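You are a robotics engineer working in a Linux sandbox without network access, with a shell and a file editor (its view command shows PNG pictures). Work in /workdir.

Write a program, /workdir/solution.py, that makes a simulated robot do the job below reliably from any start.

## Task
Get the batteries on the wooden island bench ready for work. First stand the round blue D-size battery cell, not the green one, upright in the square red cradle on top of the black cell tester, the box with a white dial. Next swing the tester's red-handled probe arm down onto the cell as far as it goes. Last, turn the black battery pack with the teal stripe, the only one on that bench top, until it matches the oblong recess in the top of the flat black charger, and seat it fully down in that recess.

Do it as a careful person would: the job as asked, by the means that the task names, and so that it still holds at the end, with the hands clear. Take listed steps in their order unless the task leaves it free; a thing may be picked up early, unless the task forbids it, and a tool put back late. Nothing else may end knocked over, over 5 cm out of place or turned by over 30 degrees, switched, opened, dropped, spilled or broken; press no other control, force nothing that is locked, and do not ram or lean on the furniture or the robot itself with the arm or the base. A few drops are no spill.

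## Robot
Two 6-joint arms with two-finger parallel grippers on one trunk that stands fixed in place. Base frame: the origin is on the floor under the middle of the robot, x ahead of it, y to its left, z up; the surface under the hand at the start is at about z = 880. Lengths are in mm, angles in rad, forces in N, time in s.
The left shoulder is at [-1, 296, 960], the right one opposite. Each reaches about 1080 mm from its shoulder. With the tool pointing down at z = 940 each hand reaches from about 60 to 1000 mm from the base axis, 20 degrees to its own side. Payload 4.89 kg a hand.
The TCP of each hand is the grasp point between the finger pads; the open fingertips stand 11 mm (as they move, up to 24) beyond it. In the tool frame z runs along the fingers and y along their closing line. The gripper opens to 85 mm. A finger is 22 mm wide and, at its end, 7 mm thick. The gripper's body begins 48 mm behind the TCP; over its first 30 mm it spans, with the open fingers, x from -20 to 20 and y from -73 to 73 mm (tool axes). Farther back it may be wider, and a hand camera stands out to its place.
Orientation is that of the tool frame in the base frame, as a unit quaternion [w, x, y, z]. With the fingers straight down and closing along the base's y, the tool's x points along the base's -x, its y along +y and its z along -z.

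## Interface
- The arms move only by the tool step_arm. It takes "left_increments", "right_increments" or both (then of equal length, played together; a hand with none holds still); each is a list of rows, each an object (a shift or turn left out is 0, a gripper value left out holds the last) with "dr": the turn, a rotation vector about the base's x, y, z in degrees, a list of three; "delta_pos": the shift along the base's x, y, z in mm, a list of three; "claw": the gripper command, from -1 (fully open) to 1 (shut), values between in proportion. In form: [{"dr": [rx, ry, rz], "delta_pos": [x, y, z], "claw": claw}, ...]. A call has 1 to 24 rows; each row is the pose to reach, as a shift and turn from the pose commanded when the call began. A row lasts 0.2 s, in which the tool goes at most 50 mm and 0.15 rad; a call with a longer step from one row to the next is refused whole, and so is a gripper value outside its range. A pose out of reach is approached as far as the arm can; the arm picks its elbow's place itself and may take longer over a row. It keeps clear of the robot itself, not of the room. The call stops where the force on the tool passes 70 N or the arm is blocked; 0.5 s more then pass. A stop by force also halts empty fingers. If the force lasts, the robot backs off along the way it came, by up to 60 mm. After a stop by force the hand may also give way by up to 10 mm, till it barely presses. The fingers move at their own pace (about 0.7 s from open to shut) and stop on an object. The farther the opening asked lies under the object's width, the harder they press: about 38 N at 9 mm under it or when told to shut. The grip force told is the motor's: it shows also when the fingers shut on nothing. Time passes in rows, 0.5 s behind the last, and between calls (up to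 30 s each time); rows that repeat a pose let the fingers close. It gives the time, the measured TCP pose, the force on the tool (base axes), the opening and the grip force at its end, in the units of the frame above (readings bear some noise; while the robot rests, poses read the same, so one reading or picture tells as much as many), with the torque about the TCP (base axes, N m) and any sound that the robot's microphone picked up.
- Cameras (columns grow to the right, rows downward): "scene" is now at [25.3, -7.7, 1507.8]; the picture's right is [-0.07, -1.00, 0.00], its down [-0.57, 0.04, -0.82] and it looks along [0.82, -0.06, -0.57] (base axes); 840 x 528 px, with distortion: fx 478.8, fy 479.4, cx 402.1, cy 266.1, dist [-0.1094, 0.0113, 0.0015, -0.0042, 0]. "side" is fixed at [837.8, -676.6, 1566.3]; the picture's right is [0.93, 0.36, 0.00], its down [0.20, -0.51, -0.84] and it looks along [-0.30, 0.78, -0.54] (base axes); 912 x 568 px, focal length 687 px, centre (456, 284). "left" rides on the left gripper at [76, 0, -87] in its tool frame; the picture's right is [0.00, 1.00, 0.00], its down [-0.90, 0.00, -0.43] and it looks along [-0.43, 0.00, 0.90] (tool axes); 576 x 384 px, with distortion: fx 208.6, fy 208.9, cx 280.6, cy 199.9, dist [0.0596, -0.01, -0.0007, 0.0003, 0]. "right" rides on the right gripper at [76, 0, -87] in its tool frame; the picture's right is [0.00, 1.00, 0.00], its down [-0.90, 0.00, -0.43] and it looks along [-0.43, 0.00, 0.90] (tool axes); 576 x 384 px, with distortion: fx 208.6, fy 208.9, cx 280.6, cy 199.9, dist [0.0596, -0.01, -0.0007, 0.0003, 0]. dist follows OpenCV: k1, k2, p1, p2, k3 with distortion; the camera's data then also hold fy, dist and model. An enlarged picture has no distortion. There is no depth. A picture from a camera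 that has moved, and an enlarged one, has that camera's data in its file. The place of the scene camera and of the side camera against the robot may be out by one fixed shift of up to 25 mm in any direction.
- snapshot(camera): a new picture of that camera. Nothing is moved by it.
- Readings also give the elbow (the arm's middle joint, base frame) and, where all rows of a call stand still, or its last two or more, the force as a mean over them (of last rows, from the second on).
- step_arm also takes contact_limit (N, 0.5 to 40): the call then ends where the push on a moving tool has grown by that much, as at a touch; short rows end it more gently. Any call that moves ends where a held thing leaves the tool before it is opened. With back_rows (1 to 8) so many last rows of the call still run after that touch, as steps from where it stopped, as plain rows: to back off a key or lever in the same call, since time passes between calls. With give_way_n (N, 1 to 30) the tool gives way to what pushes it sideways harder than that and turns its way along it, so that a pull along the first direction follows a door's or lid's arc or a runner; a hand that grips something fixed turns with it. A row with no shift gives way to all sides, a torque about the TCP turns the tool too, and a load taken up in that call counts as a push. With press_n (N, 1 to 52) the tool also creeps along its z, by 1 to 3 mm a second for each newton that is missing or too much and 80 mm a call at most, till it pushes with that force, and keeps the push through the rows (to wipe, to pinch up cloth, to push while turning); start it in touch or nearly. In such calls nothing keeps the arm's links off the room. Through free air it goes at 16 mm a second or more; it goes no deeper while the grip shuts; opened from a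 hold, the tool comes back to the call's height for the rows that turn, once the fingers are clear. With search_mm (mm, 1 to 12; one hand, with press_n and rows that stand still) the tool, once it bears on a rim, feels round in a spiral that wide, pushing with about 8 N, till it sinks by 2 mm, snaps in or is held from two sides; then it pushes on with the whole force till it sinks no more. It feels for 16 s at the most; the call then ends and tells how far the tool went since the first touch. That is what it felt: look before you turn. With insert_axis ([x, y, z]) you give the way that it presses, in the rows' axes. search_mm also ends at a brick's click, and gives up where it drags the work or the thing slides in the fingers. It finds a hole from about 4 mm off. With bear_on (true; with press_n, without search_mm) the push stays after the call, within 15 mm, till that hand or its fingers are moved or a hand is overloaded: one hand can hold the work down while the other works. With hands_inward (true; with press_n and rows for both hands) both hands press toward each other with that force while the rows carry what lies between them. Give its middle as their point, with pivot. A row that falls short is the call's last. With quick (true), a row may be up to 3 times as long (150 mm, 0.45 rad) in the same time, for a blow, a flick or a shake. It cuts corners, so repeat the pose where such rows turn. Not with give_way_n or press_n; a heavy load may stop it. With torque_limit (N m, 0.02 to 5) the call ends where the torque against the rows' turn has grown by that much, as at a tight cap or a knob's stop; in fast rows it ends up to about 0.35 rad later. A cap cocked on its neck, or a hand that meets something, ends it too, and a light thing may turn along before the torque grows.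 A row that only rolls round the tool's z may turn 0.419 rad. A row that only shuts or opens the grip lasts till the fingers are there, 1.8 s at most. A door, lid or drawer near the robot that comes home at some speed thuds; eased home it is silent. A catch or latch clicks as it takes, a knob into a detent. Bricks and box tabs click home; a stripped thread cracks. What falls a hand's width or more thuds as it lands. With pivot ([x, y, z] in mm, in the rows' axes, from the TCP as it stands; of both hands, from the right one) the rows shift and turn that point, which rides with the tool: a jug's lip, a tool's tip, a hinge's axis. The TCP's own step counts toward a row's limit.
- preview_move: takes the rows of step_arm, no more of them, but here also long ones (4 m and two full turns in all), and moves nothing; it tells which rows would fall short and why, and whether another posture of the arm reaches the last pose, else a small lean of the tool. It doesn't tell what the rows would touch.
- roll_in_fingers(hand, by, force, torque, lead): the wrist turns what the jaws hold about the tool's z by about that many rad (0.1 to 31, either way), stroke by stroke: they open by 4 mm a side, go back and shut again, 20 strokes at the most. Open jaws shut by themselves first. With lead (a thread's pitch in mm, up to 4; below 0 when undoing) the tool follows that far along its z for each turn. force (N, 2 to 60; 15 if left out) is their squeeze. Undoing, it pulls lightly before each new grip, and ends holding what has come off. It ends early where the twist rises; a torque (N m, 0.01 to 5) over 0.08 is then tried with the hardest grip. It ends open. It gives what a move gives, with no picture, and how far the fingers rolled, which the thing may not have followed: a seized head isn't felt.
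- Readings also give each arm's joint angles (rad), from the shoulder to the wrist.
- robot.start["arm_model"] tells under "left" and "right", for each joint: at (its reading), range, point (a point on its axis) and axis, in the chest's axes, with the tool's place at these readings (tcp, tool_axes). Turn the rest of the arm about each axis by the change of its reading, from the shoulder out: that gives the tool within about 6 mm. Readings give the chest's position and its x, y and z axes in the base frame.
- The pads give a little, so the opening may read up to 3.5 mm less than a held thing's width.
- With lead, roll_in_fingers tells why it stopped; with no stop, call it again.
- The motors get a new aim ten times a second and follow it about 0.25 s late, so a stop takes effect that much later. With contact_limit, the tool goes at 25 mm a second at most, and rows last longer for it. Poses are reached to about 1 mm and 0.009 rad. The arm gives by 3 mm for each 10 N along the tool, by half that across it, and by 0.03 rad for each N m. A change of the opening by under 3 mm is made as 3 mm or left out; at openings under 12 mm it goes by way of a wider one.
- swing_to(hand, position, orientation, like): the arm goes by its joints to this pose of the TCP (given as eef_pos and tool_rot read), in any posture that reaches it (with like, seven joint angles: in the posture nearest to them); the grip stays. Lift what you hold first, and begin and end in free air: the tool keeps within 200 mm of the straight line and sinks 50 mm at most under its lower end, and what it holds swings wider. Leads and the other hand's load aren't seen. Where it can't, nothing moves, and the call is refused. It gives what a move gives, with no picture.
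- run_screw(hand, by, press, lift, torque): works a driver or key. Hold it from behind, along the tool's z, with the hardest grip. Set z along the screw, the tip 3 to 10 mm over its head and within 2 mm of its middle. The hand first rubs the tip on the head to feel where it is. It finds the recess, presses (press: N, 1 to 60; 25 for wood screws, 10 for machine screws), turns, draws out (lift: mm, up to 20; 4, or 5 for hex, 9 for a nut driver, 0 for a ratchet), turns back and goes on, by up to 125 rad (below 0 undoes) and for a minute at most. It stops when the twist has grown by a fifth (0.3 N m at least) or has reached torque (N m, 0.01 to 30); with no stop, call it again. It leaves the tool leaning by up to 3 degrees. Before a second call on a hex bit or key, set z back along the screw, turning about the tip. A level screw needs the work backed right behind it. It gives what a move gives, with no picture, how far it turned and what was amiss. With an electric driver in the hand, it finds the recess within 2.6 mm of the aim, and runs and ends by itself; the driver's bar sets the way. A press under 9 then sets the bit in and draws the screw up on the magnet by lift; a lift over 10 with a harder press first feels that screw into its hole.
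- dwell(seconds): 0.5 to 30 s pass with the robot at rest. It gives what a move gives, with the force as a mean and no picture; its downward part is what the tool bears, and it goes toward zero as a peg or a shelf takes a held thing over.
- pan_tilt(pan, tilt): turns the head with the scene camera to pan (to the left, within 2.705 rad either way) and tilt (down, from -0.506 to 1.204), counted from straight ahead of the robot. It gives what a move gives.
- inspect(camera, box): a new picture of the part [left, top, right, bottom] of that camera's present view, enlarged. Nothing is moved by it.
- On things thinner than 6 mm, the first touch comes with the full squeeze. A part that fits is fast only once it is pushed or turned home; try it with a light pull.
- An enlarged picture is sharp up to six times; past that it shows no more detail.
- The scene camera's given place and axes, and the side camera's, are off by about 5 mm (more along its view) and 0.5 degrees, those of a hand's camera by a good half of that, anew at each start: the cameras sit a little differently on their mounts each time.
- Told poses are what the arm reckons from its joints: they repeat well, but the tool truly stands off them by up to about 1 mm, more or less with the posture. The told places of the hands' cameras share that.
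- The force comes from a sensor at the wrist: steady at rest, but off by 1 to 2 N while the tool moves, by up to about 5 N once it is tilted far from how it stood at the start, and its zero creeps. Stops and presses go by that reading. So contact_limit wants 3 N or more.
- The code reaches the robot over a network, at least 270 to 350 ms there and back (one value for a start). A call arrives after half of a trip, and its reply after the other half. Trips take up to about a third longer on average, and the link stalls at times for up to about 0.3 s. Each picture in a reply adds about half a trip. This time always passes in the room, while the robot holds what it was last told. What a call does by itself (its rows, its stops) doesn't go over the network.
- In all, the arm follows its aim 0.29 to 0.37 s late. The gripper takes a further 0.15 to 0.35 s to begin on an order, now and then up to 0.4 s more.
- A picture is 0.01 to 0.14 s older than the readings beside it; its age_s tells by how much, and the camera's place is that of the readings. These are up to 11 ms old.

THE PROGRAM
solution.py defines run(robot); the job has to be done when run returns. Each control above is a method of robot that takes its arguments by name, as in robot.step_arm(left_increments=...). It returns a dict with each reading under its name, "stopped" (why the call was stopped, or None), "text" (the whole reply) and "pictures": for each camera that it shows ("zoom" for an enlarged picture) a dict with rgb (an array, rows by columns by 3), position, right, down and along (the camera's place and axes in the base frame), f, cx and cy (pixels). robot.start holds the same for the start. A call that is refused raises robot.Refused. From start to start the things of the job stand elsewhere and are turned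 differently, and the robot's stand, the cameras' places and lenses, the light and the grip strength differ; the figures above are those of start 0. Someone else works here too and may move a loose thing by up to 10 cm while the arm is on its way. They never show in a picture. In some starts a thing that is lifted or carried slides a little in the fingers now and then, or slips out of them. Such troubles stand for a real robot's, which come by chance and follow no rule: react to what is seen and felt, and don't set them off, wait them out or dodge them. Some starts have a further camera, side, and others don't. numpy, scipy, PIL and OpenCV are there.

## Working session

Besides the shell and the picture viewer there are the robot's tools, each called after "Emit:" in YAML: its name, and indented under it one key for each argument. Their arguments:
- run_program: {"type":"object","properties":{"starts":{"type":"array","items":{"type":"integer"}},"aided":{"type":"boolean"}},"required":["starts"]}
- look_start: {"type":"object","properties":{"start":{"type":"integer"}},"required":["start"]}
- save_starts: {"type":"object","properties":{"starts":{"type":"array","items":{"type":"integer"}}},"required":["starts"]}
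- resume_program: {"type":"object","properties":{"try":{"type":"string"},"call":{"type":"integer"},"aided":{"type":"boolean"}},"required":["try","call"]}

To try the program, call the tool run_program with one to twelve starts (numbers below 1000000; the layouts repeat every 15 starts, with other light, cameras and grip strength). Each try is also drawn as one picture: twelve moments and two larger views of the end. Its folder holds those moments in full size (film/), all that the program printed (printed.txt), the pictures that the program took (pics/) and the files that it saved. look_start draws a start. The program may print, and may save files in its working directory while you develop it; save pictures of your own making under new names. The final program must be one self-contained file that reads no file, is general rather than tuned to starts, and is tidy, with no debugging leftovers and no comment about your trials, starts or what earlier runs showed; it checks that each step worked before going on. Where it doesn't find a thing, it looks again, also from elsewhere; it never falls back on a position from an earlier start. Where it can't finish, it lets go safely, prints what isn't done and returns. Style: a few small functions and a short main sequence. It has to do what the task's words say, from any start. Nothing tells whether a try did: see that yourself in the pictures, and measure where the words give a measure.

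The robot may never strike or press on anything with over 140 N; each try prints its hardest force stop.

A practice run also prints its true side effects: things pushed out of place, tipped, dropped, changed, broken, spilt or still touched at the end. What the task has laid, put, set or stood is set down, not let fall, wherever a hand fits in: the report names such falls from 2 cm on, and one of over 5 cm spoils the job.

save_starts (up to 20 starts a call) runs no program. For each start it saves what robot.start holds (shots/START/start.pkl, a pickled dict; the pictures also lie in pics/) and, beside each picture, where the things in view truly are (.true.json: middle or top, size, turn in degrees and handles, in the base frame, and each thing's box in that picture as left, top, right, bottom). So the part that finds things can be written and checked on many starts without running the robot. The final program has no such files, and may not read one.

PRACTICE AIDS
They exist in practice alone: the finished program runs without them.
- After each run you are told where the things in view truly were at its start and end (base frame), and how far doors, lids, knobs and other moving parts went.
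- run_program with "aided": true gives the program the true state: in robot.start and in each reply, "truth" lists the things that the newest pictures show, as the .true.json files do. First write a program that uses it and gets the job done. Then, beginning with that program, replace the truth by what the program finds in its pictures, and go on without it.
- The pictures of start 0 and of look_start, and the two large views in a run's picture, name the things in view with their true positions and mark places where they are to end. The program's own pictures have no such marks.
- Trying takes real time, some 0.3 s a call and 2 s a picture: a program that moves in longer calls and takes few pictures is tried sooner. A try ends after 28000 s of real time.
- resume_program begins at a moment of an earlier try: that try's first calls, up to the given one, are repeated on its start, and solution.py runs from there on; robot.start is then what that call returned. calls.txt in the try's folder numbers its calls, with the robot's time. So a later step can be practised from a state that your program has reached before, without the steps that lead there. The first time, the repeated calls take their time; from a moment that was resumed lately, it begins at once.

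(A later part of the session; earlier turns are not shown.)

Emit:
run_program:
  starts: [222,223,224,300,301,302,303,304,305,306,307,308]
  aided: false

```text
start 222: the program ran to its end; ended at 153 s after 94 calls; force stops 0; side effects: none; picture: runs/023_start222/film.png
truly, at the start (base frame, mm): blue d cell middle [769.0, -191.0, 910.0], turned 130.0 degrees; cell tester cradle top [824.0, -25.0, 955.0], turned -45.0 degrees; cell tester probe middle [853.0, 4.0, 1100.0], turned to 0.0 degrees (shut 0.0, open 90.0); battery pack middle [578.0, -34.0, 906.0], turned 143.0 degrees; charger dock top [677.0, 111.0, 920.0], turned -45.0 degrees
truly, at the end (base frame, mm): blue d cell middle [825.0, -25.0, 985.0], turned 140.0 degrees; cell tester cradle top [824.0, -25.0, 955.0], turned -45.0 degrees; cell tester probe middle [795.0, -54.0, 1019.0], turned to 89.3 degrees (shut 0.0, open 90.0); battery pack middle [677.0, 111.0, 946.0], turned 135.0 degrees; charger dock top [677.0, 111.0, 920.0], turned -45.0 degrees; cell test button middle [764.0, -35.0, 962.0], slid to -0.0 (shut 0.0, open 5.0); cell tester middle [812.0, -37.0, 952.0], turned -45.0 degrees; green d cell middle [711.0, -208.0, 910.0], turned -45.0 degrees; soldering station middle [994.0, -166.0, 927.0], turned -45.0 degrees; pack charger middle [682.0, 117.0, 906.0], turned -45.0 degrees; soldering station switch middle [964.0, -246.0, 919.0], turned to -0.0 degrees (shut 0.0, open 50.0); trailer lamp board middle [810.0, -307.0, 889.0], turned -45.0 degrees; pack charger plug middle [902.0, 209.0, 1010.0], turned -45.0 degrees; pack charger cord middle [835.0, 180.0, 919.0]; reel of solder wire middle [857.0, -379.0, 894.0], turned -140.0 degrees; soldering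 iron middle [1008.0, -321.0, 920.0], turned -45.0 degrees
truly, parts that move: cell tester probe turns from 0 (shut) to 90 (open) degrees: 0 at the start, 0 to 89.4 on the way, 89.3 at the end; cell test button slides from 0 (shut) to 5 (open) mm: -0 at the start, -0 to -0 on the way, -0 at the end; batteries drawer slides from 0 (shut) to 336 (open) mm: 0 at the start, 0 to 0 on the way, 0 at the end; soldering station switch turns from 0 (shut) to 50 (open) degrees: -0 at the start, -0 to -0 on the way, -0 at the end

start 223: the program ran to its end; ended at 176 s after 107 calls; force stops 0; side effects: none; picture: runs/023_start223/film.png
truly, at the start (base frame, mm): blue d cell middle [783.0, -216.0, 910.0], turned -57.0 degrees; cell tester cradle top [824.0, -25.0, 955.0], turned -45.0 degrees; cell tester probe middle [853.0, 4.0, 1100.0], turned to 0.0 degrees (shut 0.0, open 90.0); battery pack middle [513.0, -120.0, 906.0], turned 98.0 degrees; charger dock top [677.0, 111.0, 920.0], turned -45.0 degrees
truly, at the end (base frame, mm): blue d cell middle [824.0, -24.0, 985.0], turned 38.0 degrees; cell tester cradle top [824.0, -25.0, 955.0], turned -45.0 degrees; cell tester probe middle [795.0, -54.0, 1019.0], turned to 89.3 degrees (shut 0.0, open 90.0); battery pack middle [676.0, 111.0, 946.0], turned 135.0 degrees; charger dock top [677.0, 111.0, 920.0], turned -45.0 degrees; cell test button middle [764.0, -35.0, 962.0], slid to -0.0 (shut 0.0, open 5.0); cell tester middle [812.0, -37.0, 952.0], turned -45.0 degrees; green d cell middle [711.0, -208.0, 910.0], turned -45.0 degrees; soldering station middle [994.0, -166.0, 927.0], turned -45.0 degrees; pack charger middle [682.0, 117.0, 906.0], turned -45.0 degrees; soldering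 station switch middle [964.0, -246.0, 919.0], turned to -0.0 degrees (shut 0.0, open 50.0); trailer lamp board middle [810.0, -307.0, 889.0], turned -45.0 degrees; pack charger plug middle [902.0, 209.0, 1010.0], turned -45.0 degrees; pack charger cord middle [835.0, 180.0, 919.0]; reel of solder wire middle [857.0, -379.0, 894.0], turned -140.0 degrees; soldering iron middle [1008.0, -321.0, 920.0], turned -45.0 degrees
truly, parts that move: cell tester probe turns from 0 (shut) to 90 (open) degrees: 0 at the start, 0 to 89.4 on the way, 89.3 at the end; cell test button slides from 0 (shut) to 5 (open) mm: -0 at the start, -0 to -0 on the way, -0 at the end; batteries drawer slides from 0 (shut) to 336 (open) mm: 0 at the start, 0 to 0 on the way, 0 at the end; soldering station switch turns from 0 (shut) to 50 (open) degrees: -0 at the start, -0 to -0 on the way, -0 at the end; heat gun switch turns from 0 (shut) to 50 (open) degrees: -0 at the start, -0 to -0 on the way, -0 at the end
Starting over: the blue cell is not where it should be

start 224: the program ran to its end; ended at 164 s after 104 calls; force stops 0; side effects: none; picture: runs/023_start224/film.png
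truly, at the start (base frame, mm): blue d cell middle [798.0, -186.0, 910.0], turned 9.0 degrees; cell tester cradle top [824.0, -25.0, 955.0], turned -45.0 degrees; cell tester probe middle [853.0, 4.0, 1100.0], turned to 0.0 degrees (shut 0.0, open 90.0); battery pack middle [603.0, -70.0, 906.0], turned 101.0 degrees; charger dock top [677.0, 111.0, 920.0], turned -45.0 degrees
truly, at the end (base frame, mm): blue d cell middle [824.0, -25.0, 985.0], turned 60.0 degrees; cell tester cradle top [824.0, -25.0, 955.0], turned -45.0 degrees; cell tester probe middle [795.0, -54.0, 1019.0], turned to 89.3 degrees (shut 0.0, open 90.0); battery pack middle [677.0, 111.0, 946.0], turned 135.0 degrees; charger dock top [677.0, 111.0, 920.0], turned -45.0 degrees; cell test button middle [764.0, -35.0, 962.0], slid to -0.0 (shut 0.0, open 5.0); cell tester middle [812.0, -37.0, 952.0], turned -45.0 degrees; green d cell middle [711.0, -208.0, 910.0], turned -45.0 degrees; soldering station middle [994.0, -166.0, 927.0], turned -45.0 degrees; pack charger middle [682.0, 117.0, 906.0], turned -45.0 degrees; soldering station switch middle [964.0, -246.0, 919.0], turned to -0.0 degrees (shut 0.0, open 50.0); trailer lamp board middle [810.0, -307.0, 889.0], turned -45.0 degrees; pack charger plug middle [902.0, 209.0, 1010.0], turned -45.0 degrees; pack charger cord middle [835.0, 180.0, 919.0]; reel of solder wire middle [857.0, -379.0, 894.0], turned -140.0 degrees; soldering iron middle [1008.0, -321.0, 920.0], turned -45.0 degrees
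truly, parts that move: cell tester probe turns from 0 (shut) to 90 (open) degrees: 0 at the start, 0 to 89.4 on the way, 89.3 at the end; cell test button slides from 0 (shut) to 5 (open) mm: -0 at the start, -0 to -0 on the way, -0 at the end; batteries drawer slides from 0 (shut) to 336 (open) mm: 0 at the start, 0 to 0 on the way, 0 at the end; soldering station switch turns from 0 (shut) to 50 (open) degrees: -0 at the start, -0 to -0 on the way, -0 at the end
Starting over: the blue cell is not where it should be

start 300: the program ran to its end; ended at 154 s after 94 calls; force stops 0; side effects: none; picture: runs/023_start300/film.png
truly, at the start (base frame, mm): blue d cell middle [610.0, -211.0, 910.0], turned -36.0 degrees; cell tester cradle top [824.0, -25.0, 955.0], turned -45.0 degrees; cell tester probe middle [853.0, 4.0, 1100.0], turned to 0.0 degrees (shut 0.0, open 90.0); battery pack middle [525.0, -97.0, 906.0], turned -172.0 degrees; charger dock top [677.0, 111.0, 920.0], turned -45.0 degrees
truly, at the end (base frame, mm): blue d cell middle [825.0, -23.0, 985.0], turned -35.0 degrees; cell tester cradle top [824.0, -25.0, 955.0], turned -45.0 degrees; cell tester probe middle [795.0, -54.0, 1019.0], turned to 89.2 degrees (shut 0.0, open 90.0); battery pack middle [678.0, 112.0, 946.0], turned 135.0 degrees; charger dock top [677.0, 111.0, 920.0], turned -45.0 degrees; cell test button middle [764.0, -35.0, 962.0], slid to -0.0 (shut 0.0, open 5.0); cell tester middle [812.0, -37.0, 952.0], turned -45.0 degrees; green d cell middle [711.0, -208.0, 910.0], turned -45.0 degrees; soldering station middle [994.0, -166.0, 927.0], turned -45.0 degrees; pack charger middle [682.0, 117.0, 906.0], turned -45.0 degrees; soldering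 station switch middle [964.0, -246.0, 919.0], turned to -0.0 degrees (shut 0.0, open 50.0); trailer lamp board middle [810.0, -307.0, 889.0], turned -45.0 degrees; pack charger plug middle [902.0, 209.0, 1010.0], turned -45.0 degrees; pack charger cord middle [835.0, 180.0, 919.0]; reel of solder wire middle [857.0, -379.0, 894.0], turned -140.0 degrees; soldering iron middle [1008.0, -321.0, 920.0], turned -45.0 degrees
truly, parts that move: cell tester probe turns from 0 (shut) to 90 (open) degrees: 0 at the start, 0 to 89.3 on the way, 89.2 at the end; cell test button slides from 0 (shut) to 5 (open) mm: -0 at the start, -0 to -0 on the way, -0 at the end; batteries drawer slides from 0 (shut) to 336 (open) mm: 0 at the start, 0 to 0 on the way, 0 at the end; soldering station switch turns from 0 (shut) to 50 (open) degrees: -0 at the start, -0 to -0 on the way, -0 at the end

start 301: the program ran to its end; ended at 170 s after 104 calls; force stops 0; side effects: none; picture: runs/023_start301/film.png
truly, at the start (base frame, mm): blue d cell middle [637.0, -228.0, 910.0], turned 40.0 degrees; cell tester cradle top [824.0, -25.0, 955.0], turned -45.0 degrees; cell tester probe middle [853.0, 4.0, 1100.0], turned to 0.0 degrees (shut 0.0, open 90.0); battery pack middle [554.0, 1.0, 906.0], turned 131.0 degrees; charger dock top [677.0, 111.0, 920.0], turned -45.0 degrees
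truly, at the end (base frame, mm): blue d cell middle [824.0, -25.0, 985.0], turned 44.0 degrees; cell tester cradle top [824.0, -25.0, 955.0], turned -45.0 degrees; cell tester probe middle [795.0, -54.0, 1019.0], turned to 89.3 degrees (shut 0.0, open 90.0); battery pack middle [677.0, 111.0, 946.0], turned 135.0 degrees; charger dock top [677.0, 111.0, 920.0], turned -45.0 degrees; cell test button middle [764.0, -35.0, 962.0], slid to -0.0 (shut 0.0, open 5.0); cell tester middle [812.0, -37.0, 952.0], turned -45.0 degrees; green d cell middle [711.0, -209.0, 910.0], turned -45.0 degrees; soldering station middle [993.0, -166.0, 927.0], turned -45.0 degrees; pack charger middle [682.0, 117.0, 906.0], turned -45.0 degrees; soldering station switch middle [964.0, -247.0, 919.0], turned to -0.0 degrees (shut 0.0, open 50.0); trailer lamp board middle [810.0, -308.0, 889.0], turned -45.0 degrees; pack charger plug middle [902.0, 209.0, 1010.0], turned -45.0 degrees; pack charger cord middle [835.0, 180.0, 919.0]; reel of solder wire middle [857.0, -379.0, 894.0], turned -140.0 degrees; soldering iron middle [1008.0, -321.0, 920.0], turned -45.0 degrees
truly, parts that move: cell tester probe turns from 0 (shut) to 90 (open) degrees: 0 at the start, 0 to 89.5 on the way, 89.3 at the end; cell test button slides from 0 (shut) to 5 (open) mm: -0 at the start, -0 to -0 on the way, -0 at the end; batteries drawer slides from 0 (shut) to 336 (open) mm: 0 at the start, 0 to 0 on the way, 0 at the end; soldering station switch turns from 0 (shut) to 50 (open) degrees: -0 at the start, -0 to -0 on the way, -0 at the end
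Starting over: the blue cell is not where it should be

start 302: the program ran to its end; ended at 161 s after 94 calls; force stops 0; side effects: none; picture: runs/023_start302/film.png
truly, at the start (base frame, mm): blue d cell middle [583.0, -262.0, 910.0], turned 56.0 degrees; cell tester cradle top [788.0, -60.0, 955.0], turned -45.0 degrees; cell tester probe middle [817.0, -31.0, 1100.0], turned to 0.0 degrees (shut 0.0, open 90.0); battery pack middle [486.0, -91.0, 906.0], turned 59.0 degrees; charger dock top [641.0, 76.0, 920.0], turned -45.0 degrees; green d cell middle [675.0, -244.0, 910.0], turned -45.0 degrees
truly, at the end (base frame, mm): blue d cell middle [789.0, -60.0, 985.0], turned 57.0 degrees; cell tester cradle top [788.0, -60.0, 955.0], turned -45.0 degrees; cell tester probe middle [759.0, -89.0, 1019.0], turned to 89.3 degrees (shut 0.0, open 90.0); battery pack middle [641.0, 76.0, 946.0], turned 135.0 degrees; charger dock top [641.0, 76.0, 920.0], turned -45.0 degrees; cell test button middle [728.0, -71.0, 962.0], slid to -0.0 (shut 0.0, open 5.0); cell tester middle [776.0, -72.0, 952.0], turned -45.0 degrees; green d cell middle [675.0, -244.0, 910.0], turned -45.0 degrees; soldering station middle [958.0, -201.0, 927.0], turned -45.0 degrees; pack charger middle [647.0, 81.0, 906.0], turned -45.0 degrees; soldering station switch middle [929.0, -282.0, 919.0], turned to -0.0 degrees (shut 0.0, open 50.0); pack charger plug middle [867.0, 174.0, 1010.0], turned -45.0 degrees; trailer lamp board middle [774.0, -343.0, 889.0], turned -45.0 degrees; pack charger cord middle [799.0, 145.0, 919.0]; reel of solder wire middle [821.0, -414.0, 894.0], turned -140.0 degrees; soldering iron middle [973.0, -356.0, 920.0], turned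 -45.0 degrees
truly, parts that move: cell tester probe turns from 0 (shut) to 90 (open) degrees: 0 at the start, 0 to 89.5 on the way, 89.3 at the end; cell test button slides from 0 (shut) to 5 (open) mm: -0 at the start, -0 to -0 on the way, -0 at the end; soldering station switch turns from 0 (shut) to 50 (open) degrees: -0 at the start, -0 to -0 on the way, -0 at the end

start 303: the program ran to its end; ended at 154 s after 94 calls; force stops 0; side effects: none; picture: runs/023_start303/film.png
truly, at the start (base frame, mm): blue d cell middle [744.0, -202.0, 910.0], turned -81.0 degrees; cell tester cradle top [824.0, -95.0, 955.0], turned -45.0 degrees; cell tester probe middle [853.0, -66.0, 1100.0], turned to 0.0 degrees (shut 0.0, open 90.0); battery pack middle [552.0, -161.0, 906.0], turned 21.0 degrees; charger dock top [677.0, 40.0, 920.0], turned -45.0 degrees
truly, at the end (base frame, mm): blue d cell middle [825.0, -95.0, 985.0], turned -71.0 degrees; cell tester cradle top [824.0, -95.0, 955.0], turned -45.0 degrees; cell tester probe middle [795.0, -124.0, 1019.0], turned to 89.2 degrees (shut 0.0, open 90.0); battery pack middle [677.0, 40.0, 946.0], turned -45.0 degrees; charger dock top [677.0, 40.0, 920.0], turned -45.0 degrees; cell test button middle [764.0, -106.0, 962.0], slid to -0.0 (shut 0.0, open 5.0); cell tester middle [812.0, -107.0, 952.0], turned -45.0 degrees; green d cell middle [711.0, -279.0, 910.0], turned -45.0 degrees; soldering station middle [994.0, -237.0, 927.0], turned -45.0 degrees; pack charger middle [682.0, 46.0, 906.0], turned -45.0 degrees; soldering station switch middle [964.0, -317.0, 919.0], turned to -0.0 degrees (shut 0.0, open 50.0); trailer lamp board middle [810.0, -378.0, 889.0],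 turned -45.0 degrees; pack charger plug middle [902.0, 138.0, 1010.0], turned -45.0 degrees; pack charger cord middle [835.0, 109.0, 919.0]; reel of solder wire middle [857.0, -449.0, 894.0], turned -140.0 degrees; soldering iron middle [1008.0, -392.0, 920.0], turned -45.0 degrees
truly, parts that move: cell tester probe turns from 0 (shut) to 90 (open) degrees: 0 at the start, 0 to 89.4 on the way, 89.2 at the end; cell test button slides from 0 (shut) to 5 (open) mm: -0 at the start, -0 to -0 on the way, -0 at the end; batteries drawer slides from 0 (shut) to 336 (open) mm: 0 at the start, 0 to 0 on the way, 0 at the end; soldering station switch turns from 0 (shut) to 50 (open) degrees: -0 at the start, -0 to -0 on the way, -0 at the end

start 304: the program ran to its end; ended at 165 s after 104 calls; force stops 0; side effects: none; picture: runs/023_start304/film.png
truly, at the start (base frame, mm): blue d cell middle [753.0, -145.0, 910.0], turned 58.0 degrees; cell tester cradle top [824.0, -25.0, 955.0], turned -45.0 degrees; cell tester probe middle [853.0, 4.0, 1100.0], turned to 0.0 degrees (shut 0.0, open 90.0); battery pack middle [552.0, -91.0, 906.0], turned 123.0 degrees; charger dock top [677.0, 111.0, 920.0], turned -45.0 degrees
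truly, at the end (base frame, mm): blue d cell middle [824.0, -24.0, 985.0], turned 55.0 degrees; cell tester cradle top [824.0, -25.0, 955.0], turned -45.0 degrees; cell tester probe middle [795.0, -54.0, 1019.0], turned to 89.3 degrees (shut 0.0, open 90.0); battery pack middle [677.0, 112.0, 946.0], turned 135.0 degrees; charger dock top [677.0, 111.0, 920.0], turned -45.0 degrees; cell test button middle [764.0, -35.0, 962.0], slid to -0.0 (shut 0.0, open 5.0); cell tester middle [812.0, -37.0, 952.0], turned -45.0 degrees; green d cell middle [711.0, -208.0, 910.0], turned -45.0 degrees; soldering station middle [994.0, -166.0, 927.0], turned -45.0 degrees; pack charger middle [682.0, 117.0, 906.0], turned -45.0 degrees; soldering station switch middle [964.0, -246.0, 919.0], turned to -0.0 degrees (shut 0.0, open 50.0); pack charger plug middle [902.0, 209.0, 1010.0], turned -45.0 degrees; trailer lamp board middle [810.0, -307.0, 889.0], turned -45.0 degrees; pack charger cord middle [835.0, 180.0, 919.0]; reel of solder wire middle [857.0, -379.0, 894.0], turned -140.0 degrees; soldering iron middle [1008.0, -321.0, 920.0], turned -45.0 degrees
truly, parts that move: cell tester probe turns from 0 (shut) to 90 (open) degrees: 0 at the start, 0 to 89.4 on the way, 89.3 at the end; cell test button slides from 0 (shut) to 5 (open) mm: -0 at the start, -0 to -0 on the way, -0 at the end; batteries drawer slides from 0 (shut) to 336 (open) mm: 0 at the start, 0 to 0 on the way, 0 at the end; soldering station switch turns from 0 (shut) to 50 (open) degrees: -0 at the start, -0 to -0 on the way, -0 at the end
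Starting over: the blue cell is not where it should be

start 305: the program ran to its end; ended at 151 s after 94 calls; force stops 0; side effects: none; picture: runs/023_start305/film.png
truly, at the start (base frame, mm): blue d cell middle [735.0, -146.0, 910.0], turned -156.0 degrees; cell tester cradle top [824.0, -25.0, 955.0], turned -45.0 degrees; cell tester probe middle [853.0, 4.0, 1100.0], turned to 0.0 degrees (shut 0.0, open 90.0); battery pack middle [487.0, -81.0, 906.0], turned 78.0 degrees; charger dock top [677.0, 111.0, 920.0], turned -45.0 degrees
truly, at the end (base frame, mm): blue d cell middle [825.0, -25.0, 985.0], turned -155.0 degrees; cell tester cradle top [824.0, -25.0, 955.0], turned -45.0 degrees; cell tester probe middle [795.0, -54.0, 1019.0], turned to 89.3 degrees (shut 0.0, open 90.0); battery pack middle [678.0, 112.0, 946.0], turned 135.0 degrees; charger dock top [677.0, 111.0, 920.0], turned -45.0 degrees; cell test button middle [764.0, -35.0, 962.0], slid to -0.0 (shut 0.0, open 5.0); cell tester middle [812.0, -37.0, 952.0], turned -45.0 degrees; green d cell middle [711.0, -209.0, 910.0], turned -45.0 degrees; soldering station middle [993.0, -166.0, 927.0], turned -45.0 degrees; pack charger middle [682.0, 117.0, 906.0], turned -45.0 degrees; soldering station switch middle [964.0, -247.0, 919.0], turned to -0.0 degrees (shut 0.0, open 50.0); trailer lamp board middle [810.0, -308.0, 889.0], turned -45.0 degrees; pack charger plug middle [902.0, 209.0, 1010.0], turned -45.0 degrees; pack charger cord middle [835.0, 180.0, 919.0]; reel of solder wire middle [857.0, -379.0, 894.0], turned -140.0 degrees; soldering iron middle [1008.0, -321.0, 920.0], turned -45.0 degrees
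truly, parts that move: cell tester probe turns from 0 (shut) to 90 (open) degrees: 0 at the start, 0 to 89.4 on the way, 89.3 at the end; cell test button slides from 0 (shut) to 5 (open) mm: -0 at the start, -0 to -0 on the way, -0 at the end; batteries drawer slides from 0 (shut) to 336 (open) mm: 0 at the start, 0 to 0 on the way, 0 at the end; soldering station switch turns from 0 (shut) to 50 (open) degrees: -0 at the start, -0 to -0 on the way, -0 at the end

start 306: the program ran to its end; ended at 181 s after 109 calls; force stops 0; side effects: none; picture: runs/023_start306/film.png
truly, at the start (base frame, mm): blue d cell middle [733.0, -339.0, 910.0], turned -38.0 degrees; cell tester cradle top [824.0, -25.0, 955.0], turned -45.0 degrees; cell tester probe middle [853.0, 4.0, 1100.0], turned to 0.0 degrees (shut 0.0, open 90.0); battery pack middle [489.0, -95.0, 906.0], turned -40.0 degrees; charger dock top [677.0, 111.0, 920.0], turned -45.0 degrees
truly, at the end (base frame, mm): blue d cell middle [825.0, -24.0, 985.0], turned -36.0 degrees; cell tester cradle top [824.0, -25.0, 955.0], turned -45.0 degrees; cell tester probe middle [795.0, -54.0, 1019.0], turned to 89.2 degrees (shut 0.0, open 90.0); battery pack middle [677.0, 111.0, 946.0], turned -46.0 degrees; charger dock top [677.0, 111.0, 920.0], turned -45.0 degrees; cell test button middle [764.0, -35.0, 962.0], slid to -0.0 (shut 0.0, open 5.0); cell tester middle [812.0, -37.0, 952.0], turned -45.0 degrees; green d cell middle [711.0, -208.0, 910.0], turned -45.0 degrees; soldering station middle [994.0, -166.0, 927.0], turned -45.0 degrees; pack charger middle [682.0, 117.0, 906.0], turned -45.0 degrees; soldering station switch middle [964.0, -246.0, 919.0], turned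 to -0.0 degrees (shut 0.0, open 50.0); pack charger plug middle [902.0, 209.0, 1010.0], turned -45.0 degrees; trailer lamp board middle [810.0, -307.0, 889.0], turned -45.0 degrees; pack charger cord middle [835.0, 180.0, 919.0]; reel of solder wire middle [857.0, -379.0, 894.0], turned -140.0 degrees; soldering iron middle [1008.0, -321.0, 920.0], turned -45.0 degrees
truly, parts that move: cell tester probe turns from 0 (shut) to 90 (open) degrees: 0 at the start, 0 to 89.4 on the way, 89.2 at the end; cell test button slides from 0 (shut) to 5 (open) mm: -0 at the start, -0 to -0 on the way, -0 at the end; batteries drawer slides from 0 (shut) to 336 (open) mm: 0 at the start, 0 to 0 on the way, 0 at the end; soldering station switch turns from 0 (shut) to 50 (open) degrees: -0 at the start, -0 to -0 on the way, -0 at the end; heat gun switch turns from 0 (shut) to 50 (open) degrees: -0 at the start, -0 to -0 on the way, -0 at the end; wire drawer slides from 0 (shut) to 336 (open) mm: 0 at the start, 0 to 0 on the way, 0 at the end
Starting over: stopped in row 5 (right hand): the held thing left the tool; the commanded pose is now the measured one

start 307: the program ran to its end; ended at 152 s after 94 calls; force stops 0; side effects: none; picture: runs/023_start307/film.png
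truly, at the start (base frame, mm): blue d cell middle [595.0, -153.0, 910.0], turned -69.0 degrees; cell tester cradle top [788.0, -60.0, 955.0], turned -45.0 degrees; cell tester probe middle [817.0, -31.0, 1100.0], turned to 0.0 degrees (shut 0.0, open 90.0); battery pack middle [506.0, -63.0, 906.0], turned 88.0 degrees; charger dock top [641.0, 76.0, 920.0], turned -45.0 degrees
truly, at the end (base frame, mm): blue d cell middle [789.0, -59.0, 985.0], turned -60.0 degrees; cell tester cradle top [788.0, -60.0, 955.0], turned -45.0 degrees; cell tester probe middle [759.0, -89.0, 1019.0], turned to 89.3 degrees (shut 0.0, open 90.0); battery pack middle [643.0, 77.0, 946.0], turned 135.0 degrees; charger dock top [641.0, 76.0, 920.0], turned -45.0 degrees; cell test button middle [728.0, -71.0, 962.0], slid to -0.0 (shut 0.0, open 5.0); cell tester middle [776.0, -72.0, 952.0], turned -45.0 degrees; green d cell middle [675.0, -244.0, 910.0], turned -45.0 degrees; soldering station middle [958.0, -201.0, 927.0], turned -45.0 degrees; pack charger middle [647.0, 81.0, 906.0], turned -45.0 degrees; soldering station switch middle [929.0, -282.0, 919.0], turned to -0.0 degrees (shut 0.0, open 50.0); pack charger plug middle [867.0, 174.0, 1010.0], turned -45.0 degrees; trailer lamp board middle [774.0, -343.0, 889.0], turned -45.0 degrees; pack charger cord middle [799.0, 145.0, 919.0]; reel of solder wire middle [821.0, -414.0, 894.0], turned -140.0 degrees; soldering iron middle [973.0, -356.0, 920.0], turned -45.0 degrees
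truly, parts that move: cell tester probe turns from 0 (shut) to 90 (open) degrees: 0 at the start, 0 to 89.3 on the way, 89.3 at the end; cell test button slides from 0 (shut) to 5 (open) mm: -0 at the start, -0 to -0 on the way, -0 at the end; soldering station switch turns from 0 (shut) to 50 (open) degrees: -0 at the start, -0 to -0 on the way, -0 at the end

start 308: the program ran to its end; ended at 169 s after 104 calls; force stops 0; side effects: none; picture: runs/023_start308/film.png
truly, at the start (base frame, mm): blue d cell middle [827.0, -285.0, 910.0], turned -172.0 degrees; cell tester cradle top [788.0, -60.0, 955.0], turned -45.0 degrees; cell tester probe middle [817.0, -31.0, 1100.0], turned to 0.0 degrees (shut 0.0, open 90.0); battery pack middle [633.0, -156.0, 906.0], turned 95.0 degrees; charger dock top [641.0, 76.0, 920.0], turned -45.0 degrees
truly, at the end (base frame, mm): blue d cell middle [788.0, -61.0, 985.0], turned -165.0 degrees; cell tester cradle top [788.0, -60.0, 955.0], turned -45.0 degrees; cell tester probe middle [759.0, -89.0, 1019.0], turned to 89.3 degrees (shut 0.0, open 90.0); battery pack middle [642.0, 76.0, 946.0], turned 135.0 degrees; charger dock top [641.0, 76.0, 920.0], turned -45.0 degrees; cell test button middle [728.0, -71.0, 962.0], slid to -0.0 (shut 0.0, open 5.0); cell tester middle [776.0, -72.0, 952.0], turned -45.0 degrees; green d cell middle [675.0, -244.0, 910.0], turned -45.0 degrees; soldering station middle [958.0, -201.0, 927.0], turned -45.0 degrees; pack charger middle [647.0, 81.0, 906.0], turned -45.0 degrees; soldering station switch middle [929.0, -282.0, 919.0], turned to -0.0 degrees (shut 0.0, open 50.0); pack charger plug middle [867.0, 174.0, 1010.0], turned -45.0 degrees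; trailer lamp board middle [774.0, -343.0, 889.0], turned -45.0 degrees; pack charger cord middle [799.0, 145.0, 919.0]; reel of solder wire middle [821.0, -414.0, 894.0], turned -140.0 degrees; soldering iron middle [973.0, -356.0, 920.0], turned -45.0 degrees
truly, parts that move: cell tester probe turns from 0 (shut) to 90 (open) degrees: 0 at the start, 0 to 89.5 on the way, 89.3 at the end; cell test button slides from 0 (shut) to 5 (open) mm: -0 at the start, -0 to -0 on the way, -0 at the end; soldering station switch turns from 0 (shut) to 50 (open) degrees: -0 at the start, -0 to -0 on the way, -0 at the end; heat gun switch turns from 0 (shut) to 50 (open) degrees: -0 at the start, -0 to -0 on the way, -0 at the end
Starting over: the blue cell is not where it should be
```

```bash
cd /workdir && ls runs/023_start301/pics | head -40; ls runs/023_start306/pics | grep png | tr '\n' ' '
```

```text
000_left.json
000_left.png
000_right.json
000_right.png
000_scene.json
000_scene.png
000_side.json
000_side.png
005_zoom.json
005_zoom.png
007_zoom.json
007_zoom.png
010_zoom.json
010_zoom.png
012_zoom.json
012_zoom.png
015_zoom.json
015_zoom.png
017_zoom.json
017_zoom.png
021_zoom.json
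021_zoom.png
024_zoom.json
024_zoom.png
026_zoom.json
026_zoom.png
029_zoom.json
029_zoom.png
034_zoom.json
034_zoom.png
039_zoom.json
039_zoom.png
041_zoom.json
041_zoom.png
047_zoom.json
047_zoom.png
050_zoom.json
050_zoom.png
052_zoom.json
052_zoom.png
000_left.png 000_right.png 000_scene.png 000_side.png 005_zoom.png 007_zoom.png 010_zoom.png 012_zoom.png 015_zoom.png 017_zoom.png 021_zoom.png 024_zoom.png 026_zoom.png 029_zoom.png 034_zoom.png 037_zoom.png 039_zoom.png 046_zoom.png 048_zoom.png 053_zoom.png 056_zoom.png 058_zoom.png 061_zoom.png 063_zoom.png 066_zoom.png 069_zoom.png 074_zoom.png 077_zoom.png 080_zoom.png 092_zoom.png 094_zoom.png 096_zoom.png 100_zoom.png 102_zoom.png 107_zoom.png 109_zoom.png 112_zoom.png 114_zoom.png 117_zoom.png 119_zoom.png 122_zoom.png 127_zoom.png 129_zoom.png 134_zoom.png 
```

View /workdir/runs/023_start306/film.png

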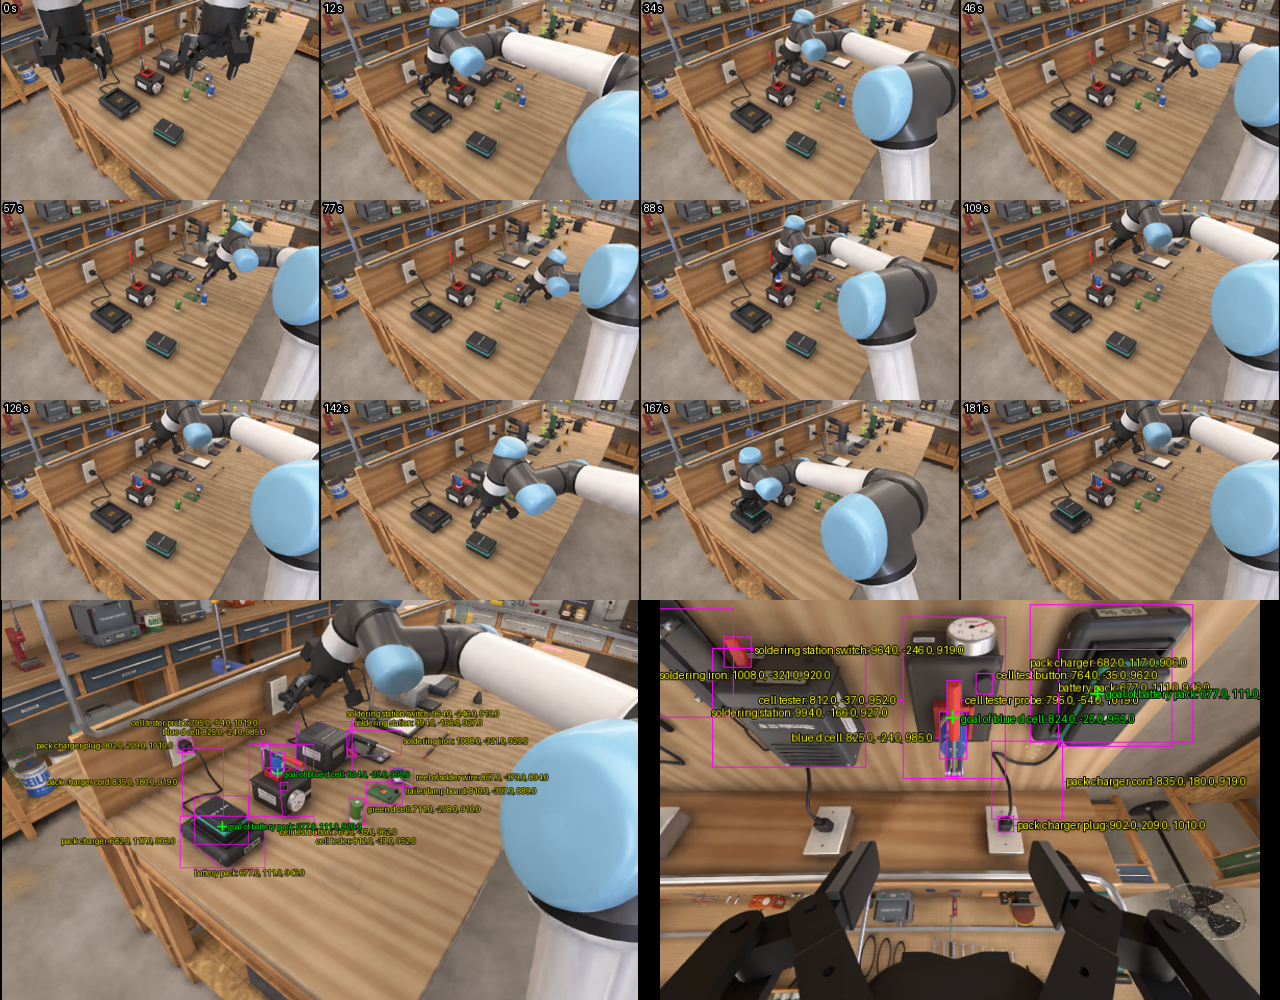

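```bash
cd /workdir && cat > /tmp/m.py <<'E'
import glob, cv2, numpy as np, json
rows=[]
for r,idx in (('022_start212',[8,9,10,11,12]),('022_start218',[8,9,10,11,12]),('022_start221',[8,9,10,11,12]),('023_start223',[8,9,10,11,12]),('023_start224',[8,9,10,11,12]),('023_start301',[8,9,10,11,12]),('023_start304',[8,9,10,11,12]),('023_start308',[8,9,10,11,12])):
    fs=sorted(glob.glob(f'runs/{r}/pics/*_zoom.png'))
    ims=[]
    for i in idx:
        im=cv2.resize(cv2.imread(fs[i]),(240,160),interpolation=cv2.INTER_AREA)
        cv2.putText(im,r[-3:]+' '+fs[i].split('/')[-1][:3],(3,14),0,0.45,(255,255,255),1)
        ims.append(im)
    rows.append(np.hstack(ims))
cv2.imwrite('/tmp/a.png',np.vstack(rows))
E
python /tmp/m.py
```

```text
(no output)
```

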